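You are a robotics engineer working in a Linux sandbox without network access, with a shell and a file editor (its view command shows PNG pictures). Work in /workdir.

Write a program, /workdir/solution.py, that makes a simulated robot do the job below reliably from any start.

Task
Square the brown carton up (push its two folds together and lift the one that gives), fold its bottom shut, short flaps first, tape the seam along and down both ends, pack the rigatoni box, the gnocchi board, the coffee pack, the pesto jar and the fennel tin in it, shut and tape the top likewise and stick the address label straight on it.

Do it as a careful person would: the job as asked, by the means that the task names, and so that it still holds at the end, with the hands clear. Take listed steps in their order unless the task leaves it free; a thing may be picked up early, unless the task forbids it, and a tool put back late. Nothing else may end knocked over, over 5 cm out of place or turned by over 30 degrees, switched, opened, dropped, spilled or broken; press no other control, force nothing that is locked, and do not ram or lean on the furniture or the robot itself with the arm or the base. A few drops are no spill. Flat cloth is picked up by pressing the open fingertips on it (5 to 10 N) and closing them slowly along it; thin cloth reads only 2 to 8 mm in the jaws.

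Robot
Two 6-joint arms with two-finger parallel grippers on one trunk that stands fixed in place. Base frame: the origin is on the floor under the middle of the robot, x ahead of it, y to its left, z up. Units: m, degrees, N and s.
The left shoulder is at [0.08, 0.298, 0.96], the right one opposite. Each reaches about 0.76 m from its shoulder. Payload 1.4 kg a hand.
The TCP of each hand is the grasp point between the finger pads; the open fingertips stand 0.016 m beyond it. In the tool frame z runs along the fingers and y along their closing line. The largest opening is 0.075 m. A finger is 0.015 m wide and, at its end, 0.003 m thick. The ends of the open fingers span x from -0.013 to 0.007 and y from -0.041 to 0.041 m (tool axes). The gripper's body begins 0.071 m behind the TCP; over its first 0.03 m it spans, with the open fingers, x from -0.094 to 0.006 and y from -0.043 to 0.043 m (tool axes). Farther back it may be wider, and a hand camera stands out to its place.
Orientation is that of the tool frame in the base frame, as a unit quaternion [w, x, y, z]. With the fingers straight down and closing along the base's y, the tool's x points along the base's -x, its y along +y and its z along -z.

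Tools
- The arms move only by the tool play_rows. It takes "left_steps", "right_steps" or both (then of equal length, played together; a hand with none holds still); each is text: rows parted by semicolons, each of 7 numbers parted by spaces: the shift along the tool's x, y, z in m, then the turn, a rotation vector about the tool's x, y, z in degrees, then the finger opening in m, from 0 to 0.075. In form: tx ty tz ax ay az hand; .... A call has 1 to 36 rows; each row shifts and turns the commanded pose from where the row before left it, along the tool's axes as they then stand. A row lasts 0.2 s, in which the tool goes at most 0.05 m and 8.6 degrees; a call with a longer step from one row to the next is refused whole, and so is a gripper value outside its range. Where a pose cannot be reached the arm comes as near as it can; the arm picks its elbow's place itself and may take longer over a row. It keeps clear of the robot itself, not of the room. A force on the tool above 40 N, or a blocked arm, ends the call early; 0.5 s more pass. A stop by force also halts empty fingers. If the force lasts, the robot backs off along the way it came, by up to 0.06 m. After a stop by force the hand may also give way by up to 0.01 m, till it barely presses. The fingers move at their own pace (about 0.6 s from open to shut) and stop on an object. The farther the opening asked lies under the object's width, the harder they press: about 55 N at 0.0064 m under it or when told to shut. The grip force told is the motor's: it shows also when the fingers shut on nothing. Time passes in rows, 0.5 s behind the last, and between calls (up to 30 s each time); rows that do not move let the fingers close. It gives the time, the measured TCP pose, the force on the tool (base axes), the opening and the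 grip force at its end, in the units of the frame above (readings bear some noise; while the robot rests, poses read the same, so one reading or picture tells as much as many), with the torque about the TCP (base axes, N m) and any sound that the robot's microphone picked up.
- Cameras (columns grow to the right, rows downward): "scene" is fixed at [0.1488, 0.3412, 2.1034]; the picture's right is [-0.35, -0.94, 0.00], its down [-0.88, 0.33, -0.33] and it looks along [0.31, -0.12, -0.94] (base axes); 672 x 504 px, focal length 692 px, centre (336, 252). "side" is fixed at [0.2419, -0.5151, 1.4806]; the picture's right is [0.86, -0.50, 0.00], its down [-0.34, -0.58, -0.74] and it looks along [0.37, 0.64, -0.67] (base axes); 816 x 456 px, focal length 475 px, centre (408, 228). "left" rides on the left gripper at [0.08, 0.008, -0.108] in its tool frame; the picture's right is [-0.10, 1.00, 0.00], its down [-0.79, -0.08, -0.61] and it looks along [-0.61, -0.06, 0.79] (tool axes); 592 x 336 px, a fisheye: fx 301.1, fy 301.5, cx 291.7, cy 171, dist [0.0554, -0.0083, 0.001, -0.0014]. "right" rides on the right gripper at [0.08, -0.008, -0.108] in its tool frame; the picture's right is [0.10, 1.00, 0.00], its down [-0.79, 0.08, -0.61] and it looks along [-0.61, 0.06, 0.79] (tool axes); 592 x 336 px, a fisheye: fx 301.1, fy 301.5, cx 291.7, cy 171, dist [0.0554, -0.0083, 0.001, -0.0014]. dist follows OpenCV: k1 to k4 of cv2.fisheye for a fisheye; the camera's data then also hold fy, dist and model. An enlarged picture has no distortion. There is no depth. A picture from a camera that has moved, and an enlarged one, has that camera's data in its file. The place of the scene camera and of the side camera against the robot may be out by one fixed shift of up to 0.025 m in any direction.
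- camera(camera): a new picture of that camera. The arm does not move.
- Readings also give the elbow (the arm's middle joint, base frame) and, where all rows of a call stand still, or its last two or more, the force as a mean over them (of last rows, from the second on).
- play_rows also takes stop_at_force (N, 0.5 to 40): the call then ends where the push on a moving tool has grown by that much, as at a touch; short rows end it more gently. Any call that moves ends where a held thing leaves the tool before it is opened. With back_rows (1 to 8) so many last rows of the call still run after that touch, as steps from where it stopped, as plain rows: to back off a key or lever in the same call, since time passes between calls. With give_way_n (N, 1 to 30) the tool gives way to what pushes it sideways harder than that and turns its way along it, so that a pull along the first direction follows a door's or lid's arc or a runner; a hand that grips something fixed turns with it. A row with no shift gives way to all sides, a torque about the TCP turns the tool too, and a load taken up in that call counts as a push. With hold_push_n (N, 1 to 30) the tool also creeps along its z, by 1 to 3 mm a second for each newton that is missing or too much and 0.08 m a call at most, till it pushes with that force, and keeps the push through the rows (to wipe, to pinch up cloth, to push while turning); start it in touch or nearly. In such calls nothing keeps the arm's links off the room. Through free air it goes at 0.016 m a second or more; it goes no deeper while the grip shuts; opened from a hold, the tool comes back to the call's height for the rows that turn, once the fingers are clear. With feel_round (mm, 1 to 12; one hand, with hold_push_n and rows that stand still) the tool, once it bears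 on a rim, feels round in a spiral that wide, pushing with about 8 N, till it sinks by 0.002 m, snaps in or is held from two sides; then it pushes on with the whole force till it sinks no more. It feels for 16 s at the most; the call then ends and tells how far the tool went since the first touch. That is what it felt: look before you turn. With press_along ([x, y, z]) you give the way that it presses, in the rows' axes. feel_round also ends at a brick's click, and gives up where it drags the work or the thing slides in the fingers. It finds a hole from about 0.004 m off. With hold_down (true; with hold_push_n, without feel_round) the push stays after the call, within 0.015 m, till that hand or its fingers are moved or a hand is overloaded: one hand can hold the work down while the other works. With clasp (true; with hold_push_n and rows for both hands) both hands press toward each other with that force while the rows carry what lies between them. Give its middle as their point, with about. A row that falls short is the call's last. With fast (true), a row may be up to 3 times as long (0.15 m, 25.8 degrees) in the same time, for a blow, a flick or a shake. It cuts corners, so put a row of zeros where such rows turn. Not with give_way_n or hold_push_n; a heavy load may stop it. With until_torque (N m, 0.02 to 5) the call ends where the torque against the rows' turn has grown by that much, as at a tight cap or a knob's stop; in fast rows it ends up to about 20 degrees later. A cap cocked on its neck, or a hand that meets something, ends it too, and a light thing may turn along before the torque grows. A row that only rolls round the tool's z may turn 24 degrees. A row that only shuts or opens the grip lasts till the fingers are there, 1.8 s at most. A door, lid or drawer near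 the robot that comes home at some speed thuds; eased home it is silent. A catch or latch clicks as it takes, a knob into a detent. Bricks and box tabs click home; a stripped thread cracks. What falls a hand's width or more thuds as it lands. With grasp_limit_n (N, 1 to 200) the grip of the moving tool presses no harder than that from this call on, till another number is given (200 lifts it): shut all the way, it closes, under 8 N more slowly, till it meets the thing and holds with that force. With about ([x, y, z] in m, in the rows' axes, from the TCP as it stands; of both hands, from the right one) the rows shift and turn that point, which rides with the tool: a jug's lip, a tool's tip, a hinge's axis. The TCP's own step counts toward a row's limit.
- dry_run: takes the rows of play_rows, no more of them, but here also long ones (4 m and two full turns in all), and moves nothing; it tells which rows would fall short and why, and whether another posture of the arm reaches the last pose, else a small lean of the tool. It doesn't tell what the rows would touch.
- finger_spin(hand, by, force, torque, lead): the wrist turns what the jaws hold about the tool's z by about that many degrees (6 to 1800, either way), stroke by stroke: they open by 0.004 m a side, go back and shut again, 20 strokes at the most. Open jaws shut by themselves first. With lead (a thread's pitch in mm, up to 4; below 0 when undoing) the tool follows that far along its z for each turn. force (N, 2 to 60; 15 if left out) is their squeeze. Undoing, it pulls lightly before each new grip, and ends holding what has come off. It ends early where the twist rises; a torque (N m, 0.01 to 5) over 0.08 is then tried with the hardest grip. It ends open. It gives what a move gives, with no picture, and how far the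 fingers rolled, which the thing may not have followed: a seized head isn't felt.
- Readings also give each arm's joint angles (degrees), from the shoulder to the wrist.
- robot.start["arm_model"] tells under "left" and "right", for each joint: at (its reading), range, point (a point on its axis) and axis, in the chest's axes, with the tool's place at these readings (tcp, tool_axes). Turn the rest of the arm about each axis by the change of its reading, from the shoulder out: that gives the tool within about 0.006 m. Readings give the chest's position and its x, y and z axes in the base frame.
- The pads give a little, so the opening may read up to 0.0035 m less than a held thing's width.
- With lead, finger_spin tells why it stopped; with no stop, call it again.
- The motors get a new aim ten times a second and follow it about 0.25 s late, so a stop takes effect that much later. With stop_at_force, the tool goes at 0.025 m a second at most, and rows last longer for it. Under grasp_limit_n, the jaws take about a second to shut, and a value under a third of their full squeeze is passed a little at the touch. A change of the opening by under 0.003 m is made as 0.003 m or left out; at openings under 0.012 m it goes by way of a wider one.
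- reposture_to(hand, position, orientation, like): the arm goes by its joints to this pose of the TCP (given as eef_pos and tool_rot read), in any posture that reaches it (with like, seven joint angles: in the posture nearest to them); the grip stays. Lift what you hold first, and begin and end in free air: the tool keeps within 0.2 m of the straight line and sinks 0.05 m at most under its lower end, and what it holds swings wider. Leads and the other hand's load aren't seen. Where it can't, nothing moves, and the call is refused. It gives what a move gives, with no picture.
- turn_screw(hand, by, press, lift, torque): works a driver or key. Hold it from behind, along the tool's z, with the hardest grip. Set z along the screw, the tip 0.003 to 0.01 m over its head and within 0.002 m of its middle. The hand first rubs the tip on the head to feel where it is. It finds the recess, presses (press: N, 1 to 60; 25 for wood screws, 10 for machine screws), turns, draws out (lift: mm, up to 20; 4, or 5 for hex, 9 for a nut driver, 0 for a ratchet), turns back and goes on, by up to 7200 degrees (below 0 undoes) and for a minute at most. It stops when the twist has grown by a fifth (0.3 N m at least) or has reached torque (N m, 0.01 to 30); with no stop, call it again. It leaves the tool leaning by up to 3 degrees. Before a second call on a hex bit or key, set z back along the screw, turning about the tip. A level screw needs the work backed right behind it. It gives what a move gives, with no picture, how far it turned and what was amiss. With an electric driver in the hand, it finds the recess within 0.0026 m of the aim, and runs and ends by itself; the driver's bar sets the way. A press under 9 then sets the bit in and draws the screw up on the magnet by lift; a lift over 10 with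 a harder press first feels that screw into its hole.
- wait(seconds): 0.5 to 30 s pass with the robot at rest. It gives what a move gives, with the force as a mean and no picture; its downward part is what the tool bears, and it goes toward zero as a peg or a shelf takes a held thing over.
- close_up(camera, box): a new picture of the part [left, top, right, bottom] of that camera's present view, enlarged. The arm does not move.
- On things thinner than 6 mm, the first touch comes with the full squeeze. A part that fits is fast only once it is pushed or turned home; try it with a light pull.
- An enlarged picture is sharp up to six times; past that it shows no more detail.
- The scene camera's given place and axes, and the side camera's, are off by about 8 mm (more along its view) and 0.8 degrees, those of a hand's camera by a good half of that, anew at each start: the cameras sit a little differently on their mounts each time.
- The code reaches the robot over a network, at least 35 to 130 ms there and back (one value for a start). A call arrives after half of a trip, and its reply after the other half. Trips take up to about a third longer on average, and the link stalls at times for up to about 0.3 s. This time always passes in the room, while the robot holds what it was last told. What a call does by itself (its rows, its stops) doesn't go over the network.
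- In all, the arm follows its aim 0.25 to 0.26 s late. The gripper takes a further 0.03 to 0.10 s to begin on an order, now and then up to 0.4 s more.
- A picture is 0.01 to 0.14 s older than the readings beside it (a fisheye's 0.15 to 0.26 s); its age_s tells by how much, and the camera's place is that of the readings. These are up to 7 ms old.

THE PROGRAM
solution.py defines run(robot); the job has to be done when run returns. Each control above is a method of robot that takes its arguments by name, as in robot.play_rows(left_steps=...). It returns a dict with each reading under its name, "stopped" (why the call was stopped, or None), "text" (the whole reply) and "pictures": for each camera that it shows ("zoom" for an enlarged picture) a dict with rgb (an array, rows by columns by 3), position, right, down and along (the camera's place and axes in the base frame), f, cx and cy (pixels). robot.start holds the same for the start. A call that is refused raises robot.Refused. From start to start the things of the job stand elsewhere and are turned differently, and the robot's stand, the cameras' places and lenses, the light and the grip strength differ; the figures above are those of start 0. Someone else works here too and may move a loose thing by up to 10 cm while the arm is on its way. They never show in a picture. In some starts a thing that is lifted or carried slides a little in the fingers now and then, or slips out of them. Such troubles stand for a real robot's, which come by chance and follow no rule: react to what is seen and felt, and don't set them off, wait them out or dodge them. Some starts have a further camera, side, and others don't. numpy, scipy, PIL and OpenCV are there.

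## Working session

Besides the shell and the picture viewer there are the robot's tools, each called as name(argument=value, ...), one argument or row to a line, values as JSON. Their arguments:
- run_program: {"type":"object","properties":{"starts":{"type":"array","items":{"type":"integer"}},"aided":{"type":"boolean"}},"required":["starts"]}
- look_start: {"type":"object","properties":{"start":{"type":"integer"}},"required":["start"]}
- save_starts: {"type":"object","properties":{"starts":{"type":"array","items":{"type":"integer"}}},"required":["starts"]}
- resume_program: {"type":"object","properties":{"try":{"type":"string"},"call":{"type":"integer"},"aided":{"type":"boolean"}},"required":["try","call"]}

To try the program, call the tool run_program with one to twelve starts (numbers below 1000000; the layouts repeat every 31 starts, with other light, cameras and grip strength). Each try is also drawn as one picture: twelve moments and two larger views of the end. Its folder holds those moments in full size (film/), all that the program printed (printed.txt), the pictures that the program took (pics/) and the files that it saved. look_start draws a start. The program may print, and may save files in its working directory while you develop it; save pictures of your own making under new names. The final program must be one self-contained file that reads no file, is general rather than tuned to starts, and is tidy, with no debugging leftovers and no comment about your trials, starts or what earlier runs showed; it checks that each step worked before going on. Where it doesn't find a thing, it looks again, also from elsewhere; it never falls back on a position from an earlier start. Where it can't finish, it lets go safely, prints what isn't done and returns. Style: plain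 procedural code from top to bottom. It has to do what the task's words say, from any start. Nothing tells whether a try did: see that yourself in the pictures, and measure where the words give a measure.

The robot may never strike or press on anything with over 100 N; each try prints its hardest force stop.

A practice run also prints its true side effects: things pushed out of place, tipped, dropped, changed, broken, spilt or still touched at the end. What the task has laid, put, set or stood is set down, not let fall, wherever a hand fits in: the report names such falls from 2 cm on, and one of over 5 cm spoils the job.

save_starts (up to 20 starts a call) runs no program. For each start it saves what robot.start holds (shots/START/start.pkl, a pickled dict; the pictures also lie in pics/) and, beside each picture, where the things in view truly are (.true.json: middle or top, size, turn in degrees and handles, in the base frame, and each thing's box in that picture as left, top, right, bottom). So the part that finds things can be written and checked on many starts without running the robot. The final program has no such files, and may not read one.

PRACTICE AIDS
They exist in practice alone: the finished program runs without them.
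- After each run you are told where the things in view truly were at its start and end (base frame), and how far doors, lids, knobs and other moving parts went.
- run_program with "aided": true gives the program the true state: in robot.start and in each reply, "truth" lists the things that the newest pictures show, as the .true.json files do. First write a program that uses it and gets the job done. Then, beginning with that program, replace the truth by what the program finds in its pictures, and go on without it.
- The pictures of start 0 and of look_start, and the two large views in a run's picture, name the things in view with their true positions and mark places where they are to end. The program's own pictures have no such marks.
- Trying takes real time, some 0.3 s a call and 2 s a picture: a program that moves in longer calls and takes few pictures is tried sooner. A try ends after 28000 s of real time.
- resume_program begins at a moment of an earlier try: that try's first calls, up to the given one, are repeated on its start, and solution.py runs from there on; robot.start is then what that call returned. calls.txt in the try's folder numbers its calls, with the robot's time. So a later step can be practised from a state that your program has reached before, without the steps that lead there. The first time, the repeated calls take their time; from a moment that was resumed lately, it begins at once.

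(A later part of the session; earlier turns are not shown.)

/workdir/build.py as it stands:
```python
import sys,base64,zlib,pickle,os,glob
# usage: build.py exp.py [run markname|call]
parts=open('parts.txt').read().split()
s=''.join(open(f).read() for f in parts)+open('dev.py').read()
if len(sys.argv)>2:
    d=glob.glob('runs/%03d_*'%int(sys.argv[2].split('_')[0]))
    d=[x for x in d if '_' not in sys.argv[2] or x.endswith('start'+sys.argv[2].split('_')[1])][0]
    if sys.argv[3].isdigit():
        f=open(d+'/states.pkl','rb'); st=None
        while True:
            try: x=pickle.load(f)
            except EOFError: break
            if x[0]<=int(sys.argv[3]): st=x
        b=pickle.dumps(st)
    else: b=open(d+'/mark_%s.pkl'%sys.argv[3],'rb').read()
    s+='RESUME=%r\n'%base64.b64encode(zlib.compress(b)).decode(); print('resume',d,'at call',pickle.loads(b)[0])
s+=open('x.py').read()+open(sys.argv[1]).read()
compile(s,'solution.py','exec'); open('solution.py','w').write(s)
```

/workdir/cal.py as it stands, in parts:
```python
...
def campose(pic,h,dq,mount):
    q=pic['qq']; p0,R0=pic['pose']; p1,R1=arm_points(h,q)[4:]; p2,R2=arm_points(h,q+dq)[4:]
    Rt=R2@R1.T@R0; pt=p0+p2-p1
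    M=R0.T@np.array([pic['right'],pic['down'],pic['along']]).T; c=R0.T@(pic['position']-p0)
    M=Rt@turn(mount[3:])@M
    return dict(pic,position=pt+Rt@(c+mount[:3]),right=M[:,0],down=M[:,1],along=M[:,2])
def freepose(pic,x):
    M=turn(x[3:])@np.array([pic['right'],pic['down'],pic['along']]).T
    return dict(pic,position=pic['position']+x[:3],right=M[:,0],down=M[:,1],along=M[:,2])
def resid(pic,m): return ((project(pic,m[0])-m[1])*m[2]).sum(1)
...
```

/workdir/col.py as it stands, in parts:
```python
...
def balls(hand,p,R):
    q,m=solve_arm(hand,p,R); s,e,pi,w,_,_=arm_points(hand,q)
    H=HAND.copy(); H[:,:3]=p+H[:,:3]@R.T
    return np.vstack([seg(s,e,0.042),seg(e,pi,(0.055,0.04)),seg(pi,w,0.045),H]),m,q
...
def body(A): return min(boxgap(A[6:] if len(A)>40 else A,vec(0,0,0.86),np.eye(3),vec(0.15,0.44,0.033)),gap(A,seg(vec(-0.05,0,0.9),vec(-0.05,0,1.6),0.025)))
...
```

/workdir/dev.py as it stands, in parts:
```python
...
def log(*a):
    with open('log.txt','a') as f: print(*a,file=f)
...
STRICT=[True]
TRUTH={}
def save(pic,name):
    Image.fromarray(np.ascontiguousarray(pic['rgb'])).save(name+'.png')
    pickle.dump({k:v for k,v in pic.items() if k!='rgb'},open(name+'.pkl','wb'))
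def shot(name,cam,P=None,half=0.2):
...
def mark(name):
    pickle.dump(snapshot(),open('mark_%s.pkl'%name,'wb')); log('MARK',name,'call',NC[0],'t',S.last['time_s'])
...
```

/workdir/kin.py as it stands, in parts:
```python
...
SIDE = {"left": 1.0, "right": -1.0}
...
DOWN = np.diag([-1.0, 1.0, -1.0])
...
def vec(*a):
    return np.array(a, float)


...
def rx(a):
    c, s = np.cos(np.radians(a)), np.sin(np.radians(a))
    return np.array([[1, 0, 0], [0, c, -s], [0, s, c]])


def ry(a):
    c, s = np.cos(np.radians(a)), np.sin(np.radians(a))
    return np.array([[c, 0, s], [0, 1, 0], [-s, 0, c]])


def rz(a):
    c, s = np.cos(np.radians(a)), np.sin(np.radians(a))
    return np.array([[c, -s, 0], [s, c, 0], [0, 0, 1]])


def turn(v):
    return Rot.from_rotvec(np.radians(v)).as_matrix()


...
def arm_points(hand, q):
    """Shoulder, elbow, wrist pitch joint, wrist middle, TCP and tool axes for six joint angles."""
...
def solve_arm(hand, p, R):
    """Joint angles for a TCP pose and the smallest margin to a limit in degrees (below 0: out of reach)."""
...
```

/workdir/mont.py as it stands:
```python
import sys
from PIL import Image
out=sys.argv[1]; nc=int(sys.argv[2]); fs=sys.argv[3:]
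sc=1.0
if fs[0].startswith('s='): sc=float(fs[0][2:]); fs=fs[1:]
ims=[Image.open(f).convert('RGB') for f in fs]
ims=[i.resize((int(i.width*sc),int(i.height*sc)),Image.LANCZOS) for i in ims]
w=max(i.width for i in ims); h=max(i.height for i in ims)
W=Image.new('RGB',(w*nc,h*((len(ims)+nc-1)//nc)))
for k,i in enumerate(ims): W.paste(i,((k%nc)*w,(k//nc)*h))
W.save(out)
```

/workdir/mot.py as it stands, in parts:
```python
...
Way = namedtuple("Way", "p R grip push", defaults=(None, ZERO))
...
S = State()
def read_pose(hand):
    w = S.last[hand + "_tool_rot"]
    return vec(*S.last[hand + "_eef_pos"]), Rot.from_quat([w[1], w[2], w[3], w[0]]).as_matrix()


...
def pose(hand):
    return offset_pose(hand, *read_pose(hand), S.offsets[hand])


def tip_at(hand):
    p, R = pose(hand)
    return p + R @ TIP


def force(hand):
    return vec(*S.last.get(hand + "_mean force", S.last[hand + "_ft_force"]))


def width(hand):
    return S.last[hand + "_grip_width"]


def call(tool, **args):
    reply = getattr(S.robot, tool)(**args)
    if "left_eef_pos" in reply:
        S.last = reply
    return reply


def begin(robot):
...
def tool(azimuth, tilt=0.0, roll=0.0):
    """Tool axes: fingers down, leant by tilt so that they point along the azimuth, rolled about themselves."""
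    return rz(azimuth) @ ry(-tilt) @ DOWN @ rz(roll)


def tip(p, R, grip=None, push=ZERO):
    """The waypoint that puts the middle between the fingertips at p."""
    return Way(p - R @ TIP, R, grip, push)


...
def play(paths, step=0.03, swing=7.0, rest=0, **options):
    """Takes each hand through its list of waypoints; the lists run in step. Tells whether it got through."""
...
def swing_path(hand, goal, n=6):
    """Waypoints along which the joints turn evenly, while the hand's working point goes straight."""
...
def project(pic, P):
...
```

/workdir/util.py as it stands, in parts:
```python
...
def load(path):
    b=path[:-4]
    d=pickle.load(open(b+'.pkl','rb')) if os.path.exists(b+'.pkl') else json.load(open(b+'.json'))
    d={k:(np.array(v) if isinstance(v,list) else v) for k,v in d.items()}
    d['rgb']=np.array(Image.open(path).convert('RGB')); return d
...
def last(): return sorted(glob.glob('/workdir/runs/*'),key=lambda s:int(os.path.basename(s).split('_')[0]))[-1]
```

View /workdir/v/m.png

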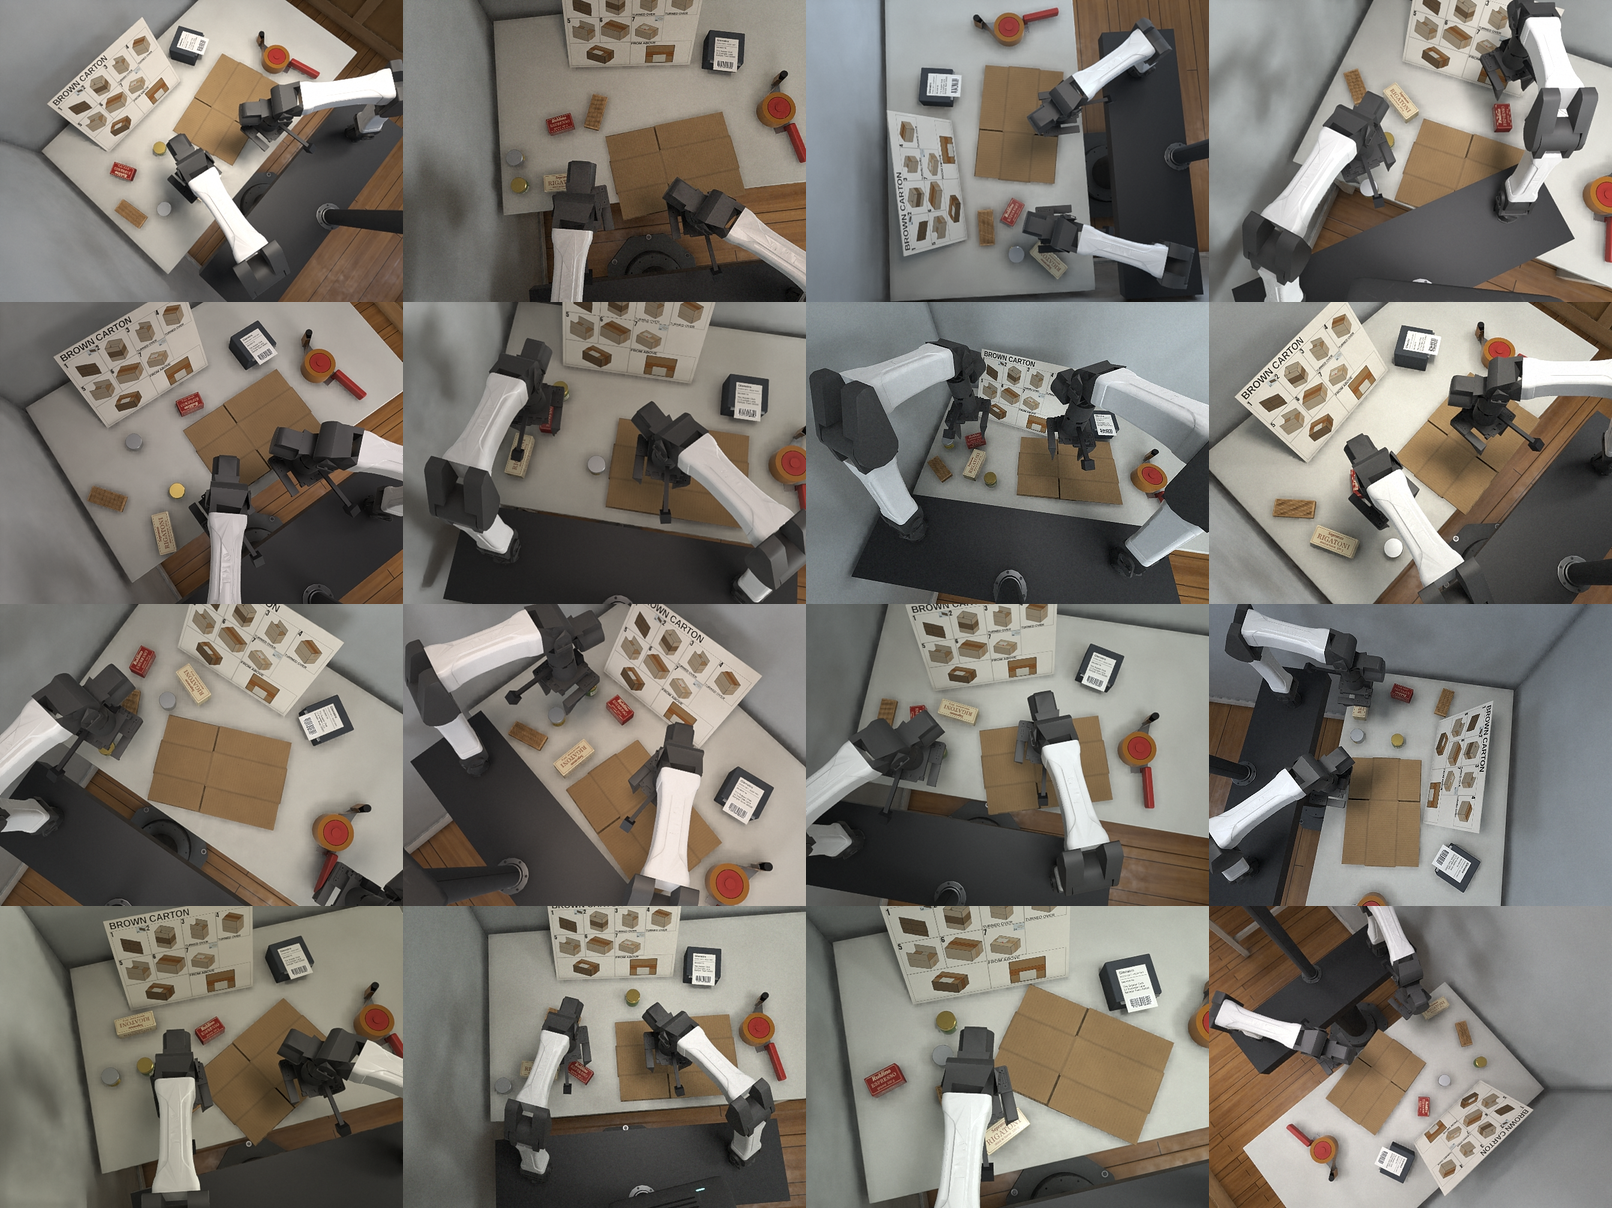

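```bash
cd /workdir; python3 mont.py v/m.png 3 s=0.8 shots/9/pics/000_left.png shots/5/pics/000_right.png runs/008_start9/c_right_00.png runs/008_start9/c_right_08.png runs/047_start9/left1.png runs/047_start9/right1.png; grep -l cal.pkl *.py; cat gen.py | head -40
```

```text
cal.py
from util import *
rng=np.random.default_rng(1)
# poses whose camera sees the carton well
C=vec(0.41,-0.13,0.745)
corners=np.array([[0.268,0.075,0.745],[0.552,0.075,0.745],[0.552,-0.335,0.75],[0.268,-0.335,0.75]])
pts=np.concatenate([np.linspace(corners[i],corners[(i+1)%4],10) for i in range(4)])
out={}
for h in SIDE:
    s=SIDE[h]; L=[]
    while len(L)<16:
        p=vec(rng.uniform(0.25,0.55),rng.uniform(-0.02,0.3) if s>0 else rng.uniform(-0.42,-0.05),rng.uniform(0.86,1.05))
        az=np.degrees(np.arctan2(p[1]-0.3*s,p[0]-0.06))
        R=rz(az)@ry(-rng.uniform(-15,50))@rx(rng.uniform(-45,45))@DOWN@rz(rng.uniform(-100,100))
        q,m=solve_arm(h,p,R)
        if m<6: continue
        cam=p+R@vec(0.08,0.008*s,-0.108)
        if cam[2]<0.88 or cam[0]<0.2: continue
        pic=dict(position=cam,right=R@vec(-0.1*s,0.995,0),down=R@vec(-0.787,-0.08*s,-0.612),along=R@vec(-0.61,-0.06*s,0.79),f=301,cx=292,cy=171,model='fisheye',dist=[0.055,-0.008,0,0])
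        uv=project(pic,pts); ok=(uv[:,0]>5)&(uv[:,0]<587)&(uv[:,1]>5)&((uv[:,1]<150)|((uv[:,1]<300)&(abs(uv[:,0]-292)>(uv[:,1]-120)*0.8)))
        if (ok.reshape(4,10).sum(1)>=3).sum()<3 or ok.sum()<18: continue
        L.append(q.round(1).tolist())
    # order greedily
    o=[L.pop(0)]
    while L:
        i=np.argmin([np.abs(np.array(x)-o[-1]).max() for x in L]); o.append(L.pop(i))
    out[h]=o
print('Q=',out)
```

View /workdir/v/m.png

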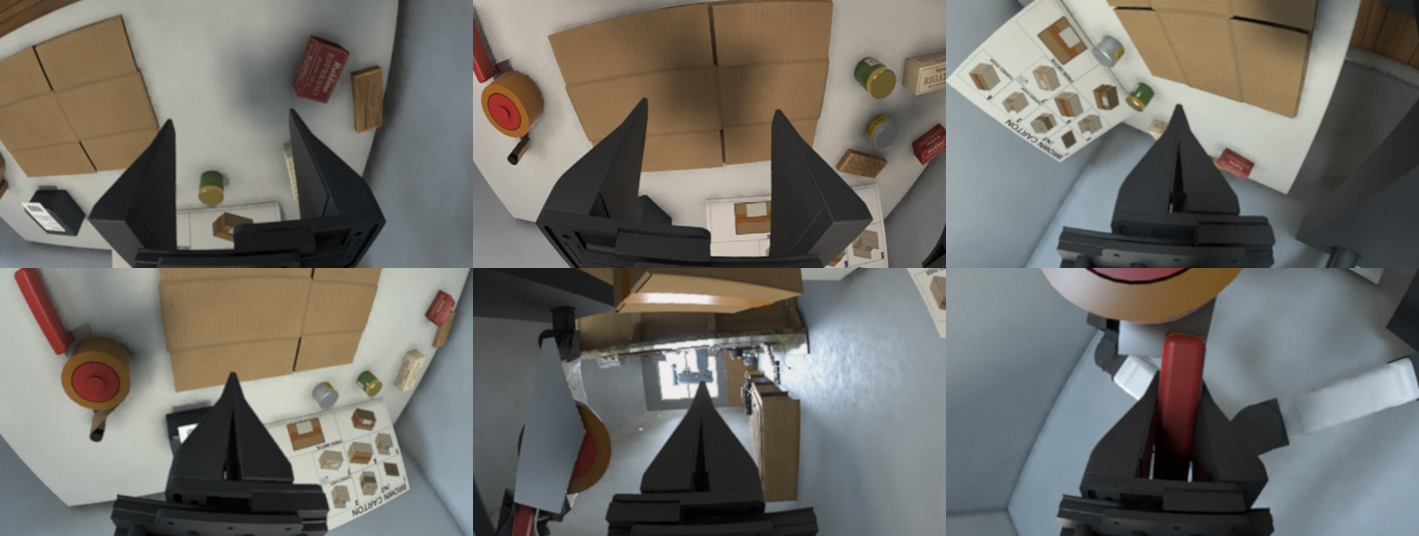

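```bash
cd /workdir; cat > t.py <<'E'
from cal import *
store=pickle.load(open('cal.pkl','rb'))
for (st,h),(pics,ms) in store.items():
    def res(x,sag=True):
        r=[]
        for p,m in zip(pics,ms):
            dq=x[:6]+(x[12:18]*p['tau'] if sag else 0)
            r.append(resid(campose(p,h,dq,x[6:12]),m))
        return np.r_[np.concatenate(r),x[:6]/3,x[6:9]/0.005,x[9:12]/0.6,x[12:]/1]
    for sag in (False,True):
        o=least_squares(res,np.zeros(18),args=(sag,),loss='soft_l1',f_scale=1,x_scale=np.r_[np.ones(6),[.003]*3,np.ones(9)]); x=o.x
        # per picture residual pose
        E=[]
        for p,m in zip(pics,ms):
            q=campose(p,h,x[:6]+(x[12:18]*p['tau'] if sag else 0),x[6:12])
            y=least_squares(lambda y: np.r_[resid(freepose(q,y),m),y[:3]/0.003,y[3:]/1],np.zeros(6),loss='soft_l1',f_scale=0.5,x_scale=[.003]*3+[1]*3).x
            tcp=p['pose'][0]; E.append(np.r_[1000*(y[:3]+turn(y[3:])@(tcp-q['position'])-(tcp-q['position'])),y[3:]])
        print(st,h,'med px %.2f'%np.median(abs(o.fun)),'dq',x[:6].round(2),'m',(x[6:9]*1000).round(1),x[9:12].round(2),'sag',x[13:].round(2),'rms',np.sqrt((np.array(E)**2).mean(0)).round(1))
E
python3 t.py
```

```text
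9 left med px 0.52 dq [-0.34  0.32  0.13  0.4   0.8  -1.48] m [ 4.3  2.3 -5.7] [0.13 0.64 0.06] sag [0. 0. 0. 0. 0.] rms [0.7 0.7 1.1 0.2 0.3 0.2]
9 left med px 0.48 dq [-0.35  0.57  0.16  0.59  0.76 -1.56] m [ 4.8  2.2 -5. ] [0.12 0.63 0.03] sag [-0.02 -0.08  0.33  0.09  0.11] rms [0.7 0.8 1.1 0.2 0.3 0.2]
9 right med px 0.61 dq [-0.11  1.47 -1.38  1.12  0.7   1.04] m [ 2.6 -3.2 -9.3] [ 0.47 -0.19 -2.64] sag [0. 0. 0. 0. 0.] rms [1.4 2.8 0.9 0.5 0.4 0.4]
9 right med px 0.51 dq [-0.03  1.62 -0.19  1.39  0.73 -1.25] m [ 2.7  1.4 -7.6] [ 0.63 -0.09 -0.53] sag [-0.04 -0.31  0.87 -0.23  0.23] rms [1.4 2.2 0.9 0.3 0.4 0.2]
40 left med px 0.51 dq [-0.25  0.63 -0.33  0.58  0.86 -1.71] m [  5.6   2.5 -10.7] [ 0.65 -0.47  0.02] sag [0. 0. 0. 0. 0.] rms [0.5 0.9 1.3 0.2 0.3 0.3]
40 left med px 0.42 dq [-0.27  1.06 -0.04  0.67  0.85 -1.82] m [  6.    2.2 -10.7] [ 0.62 -0.46  0.  ] sag [-0.02 -0.14  0.43 -0.34 -0.41] rms [0.6 0.9 1.3 0.2 0.3 0.3]
40 right med px 0.78 dq [-0.09  1.77 -1.86  1.05  0.62 -1.92] m [3.7 3.7 2.3] [ 0.15 -0.04  0.35] sag [0. 0. 0. 0. 0.] rms [1.6 4.1 1.1 0.6 0.4 0.3]
40 right med px 0.64 dq [ 0.05  2.03 -1.17  1.54  0.68 -1.75] m [3.5 2.8 4.7] [0.33 0.04 0.01] sag [-0.07 -0.25  0.9  -0.05  0.14] rms [1.8 3.2 1.1 0.4 0.4 0.2]
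71 left med px 0.58 dq [-0.25  0.55 -0.46  0.82  0.83 -1.15] m [-5.6 -3.6  3.3] [ 0.21 -0.77  0.02] sag [0. 0. 0. 0. 0.] rms [0.6 0.7 1.2 0.2 0.3 0.3]
71 left med px 0.40 dq [-0.26  0.95 -0.29  0.81  0.82 -1.21] m [-5.1 -3.9  3. ] [ 0.15 -0.77  0.04] sag [-0.02 -0.09  0.37 -0.48 -0.3 ] rms [0.7 0.6 1.2 0.2 0.3 0.2]
71 right med px 0.70 dq [-0.11  1.71 -1.64  0.97  0.61 -1.67] m [0.8 4.2 0.1] [ 0.16 -0.25  0.49] sag [0. 0. 0. 0. 0.] rms [1.3 3.9 1.  0.6 0.4 0.3]
71 right med px 0.65 dq [ 0.04  2.19 -0.77  1.47  0.67 -1.41] m [0.6 3.1 2. ] [ 0.32 -0.14  0.08] sag [-0.07 -0.31  0.91 -0.01  0.01] rms [1.4 3.2 0.9 0.4 0.4 0.1]
```

```bash
cd /workdir; cat > t.py <<'E'
from col import *
cams=[np.array(pickle.load(open('shots/%d/start.pkl'%n,'rb'))['pictures']['scene']['position']) for n in range(31)]
for q in ([25,-55,130,75,90,0],[25,-65,135,80,90,0],[20,-70,140,75,90,0],[30,-50,140,60,90,0],[30,-75,130,85,90,0],[30,-40,145,50,90,0]):
    h='left'; P=arm_points(h,np.array(q,float)); B,m,_=balls(h,*P[4:])
    sx=[]
    for c in cams:
        k=(c[2]-0.76)/(c[2]-B[:,2]); sx.append((c[0]+(B[:,0]+B[:,3]-c[0])*k).max())
    print(q,'tcp',P[4].round(3),'cam',(P[4]+P[5]@vec(.08,0,-.108)).round(2),'elbow',P[1].round(2),'m %.0f body %.3f'%(m,body(B)),np.sort(sx).round(2)[[0,15,25,29,30]])
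E
python3 t.py
```

```text
[25, -55, 130, 75, 90, 0] tcp [0.157 0.255 1.003] cam [0.05 0.31 1.06] elbow [-0.12  0.38  1.11] m 13 body 0.095 [0.   0.18 0.26 0.29 0.4 ]
[25, -65, 135, 80, 90, 0] tcp [0.126 0.269 0.982] cam [0.01 0.32 1.04] elbow [-0.14  0.39  1.07] m 8 body 0.073 [-0.02  0.14  0.21  0.24  0.32]
[20, -70, 140, 75, 90, 0] tcp [0.138 0.271 0.968] cam [0.02 0.32 1.01] elbow [-0.15  0.38  1.05] m 13 body 0.061 [0.01 0.14 0.21 0.24 0.32]
[30, -50, 140, 60, 90, 0] tcp [0.185 0.228 0.96 ] cam [0.08 0.29 1.01] elbow [-0.1   0.39  1.13] m 28 body 0.065 [0.07 0.23 0.29 0.32 0.41]
[30, -75, 130, 85, 90, 0] tcp [0.105 0.274 1.006] cam [-0.01  0.34  1.04] elbow [-0.14  0.42  1.03] m -62 body 0.099 [-0.02  0.25  0.33  0.37  0.54]
[30, -40, 145, 50, 90, 0] tcp [0.202 0.218 0.92 ] cam [0.1  0.28 0.98] elbow [-0.07  0.37  1.16] m 30 body 0.053 [0.12 0.26 0.31 0.34 0.42]
```

```bash
cd /workdir; cat > e25.py <<'E'
REST=vec(25,-55,130,75,90,0)
def joint_path(h,q1,grip=None,n=6):
    q0=solve_arm(h,*S.cmd[h][:2])[0]
    return [Way(*arm_points(h,q0+(np.array(q1)-q0)*(i+1)/n)[4:],grip) for i in range(n)]
def calposes(h,C,yaw,n):
    rng=np.random.default_rng(3+(h=='left')); s=SIDE[h]; L=[]
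    e=rz(yaw+180)@X; d=rz(yaw+90)@X
    corners=[C+a*e+b*d for a,b in((0.12,0.142),(0.12,-0.142),(-0.29,-0.142),(-0.29,0.142))]
    pts=np.concatenate([np.linspace(corners[i],corners[(i+1)%4],10) for i in range(4)])
    M=C-0.085*e
    while len(L)<n:
        p=M+vec(rng.uniform(-0.15,0.1),s*rng.uniform(-0.05,0.28),rng.uniform(0.15,0.3))
        az=np.degrees(np.arctan2(p[1]-0.3*s,p[0]-0.06))
        R=rz(az)@ry(-rng.uniform(-15,45))@rx(rng.uniform(-45,45))@DOWN@rz(rng.uniform(-100,100))
        q,m=solve_arm(h,p,R)
        if m<6 or p[0]>0.56 or p[0]<0.26: continue
        cam=p+R@vec(0.08,0.008*s,-0.108)
        if cam[2]<0.93 or cam[0]<0.2: continue
        pic=dict(position=cam,right=R@vec(-0.1*s,0.995,0),down=R@vec(-0.787,-0.08*s,-0.612),along=R@vec(-0.61,-0.06*s,0.79),f=301,cx=292,cy=171,model='fisheye',dist=[0.055,-0.008,0,0])
        uv=project(pic,pts); ok=(uv[:,0]>5)&(uv[:,0]<587)&(uv[:,1]>5)&((uv[:,1]<140)|((uv[:,1]<280)&((abs(uv[:,0]-292)>(uv[:,1]-60))|(abs(uv[:,0]-292)<60))))
        if (ok.reshape(4,10).sum(1)>=3).sum()<3 or ok.sum()<22: continue
        L.append(q)
    o=[L.pop(0)]
    while L: o.append(L.pop(np.argmin([np.abs(x-o[-1]).max() for x in L])))
    return o
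def handpic(h,name,**k):
    p=call('camera',camera=h)['pictures'][h]; p.update(k,q=S.last[h+'_joint angles'],pose=read_pose(h),w=width(h),ft=np.r_[force(h),S.last[h+'_moment']]); save(p,name)
def run(robot):
    begin(robot); STRICT[0]=False; TRUTH.update({t['name']:t for t in robot.start['truth']})
    play({h:joint_path(h,REST,0.075) for h in SIDE},step=0.04,rest=2)
    shot('scene','scene'); shot('side','side'); shot('scenez','scene',vec(0.5,0.22,0.76),0.33)
    for h in SIDE: handpic(h,'rest_'+h)
    T=dict(TRUTH); pickle.dump(T,open('truth.pkl','wb'))
    C=vec(*T['brown carton']['centre'][:2],0.74); yaw=T['brown carton']['yaw']
    shot('scenec','scene',C-0.085*rz(yaw+180)@X,0.33)
    for h in SIDE:
        for k,q in enumerate(calposes(h,C,yaw,11)):
            q0=solve_arm(h,*S.cmd[h][:2])[0]
            if k==0: play({h:joint_path(h,(q0+q)/2+vec(0,-10,-15,0,0,0),n=3)},step=0.04,swing=8)
            play({h:joint_path(h,q)},step=0.04,swing=8,rest=2)
            handpic(h,'c_%s_%02d'%(h,k),prev=q0,qcmd=q)
        play({h:joint_path(h,(REST+q)/2+vec(0,-10,-15,0,0,0),n=3)},step=0.04,swing=8)
        play({h:joint_path(h,REST)},step=0.04,swing=8)
    if abs(C[0]-0.41)+abs(C[1]+0.045)<0.003:
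        for k,(R,g) in enumerate([(tool(-30),0.06),(tool(60),0.06),(tool(-30),0.0)]):
            play({'right':swing_path('right',Way(vec(0.42,-0.2,0.88),R,g))},rest=3); shot('geo%d'%k,'side',vec(0.42,-0.2,0.96),0.2)
            pickle.dump(pose('right'),open('geo%d_pose.pkl'%k,'wb'))
    # label
    t=T['address label']; Lc=vec(*t['centre']); az=t['yaw']+90; u=rz(az)@X
    roll=max((90,-90),key=lambda r: solve_arm('right',Lc-0.045*u,tool(az,85,r))[1]); R=tool(az,85,roll)
    at=lambda back,up,g,R=R: tip(Lc-back*u+up*Z,R,g)
    log('label',Lc,az,roll,solve_arm('right',*at(0.038,0,0)[:2]),solve_arm('right',*at(0.15,0.1,0)[:2]))
    play({'right':swing_path('right',at(0.12,0.12,0.03))+[at(0.085,0.0,0.03)]},rest=1)
    handpic('right','l0')
    play({'right':[at(0.037,0,0.03)]},step=0.01,rest=1); handpic('right','l1')
    play({'right':[at(0.037,0,0)]},rest=4); shot('l2','side',Lc-0.05*u,0.16)
    play({'right':[at(0.06,0.008,0)]},step=0.006,rest=1); shot('l3','side',Lc-0.05*u,0.16); log(TRUTH['address label'],force('right'))
    play({'right':[at(0.14,0.03,0)]},step=0.01,rest=1); shot('l4','side',Lc-0.08*u,0.16); log(TRUTH['address label'],force('right'))
    play({'right':[at(0.17,0.07,0)]},step=0.01,rest=3); shot('l5','side',Lc-0.1*u,0.16); log(TRUTH['address label'],tip_at('right'),width('right')); handpic('right','l6')
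    mark('label')
E
python3 build.py e25.py
```

```text
(no output)
```

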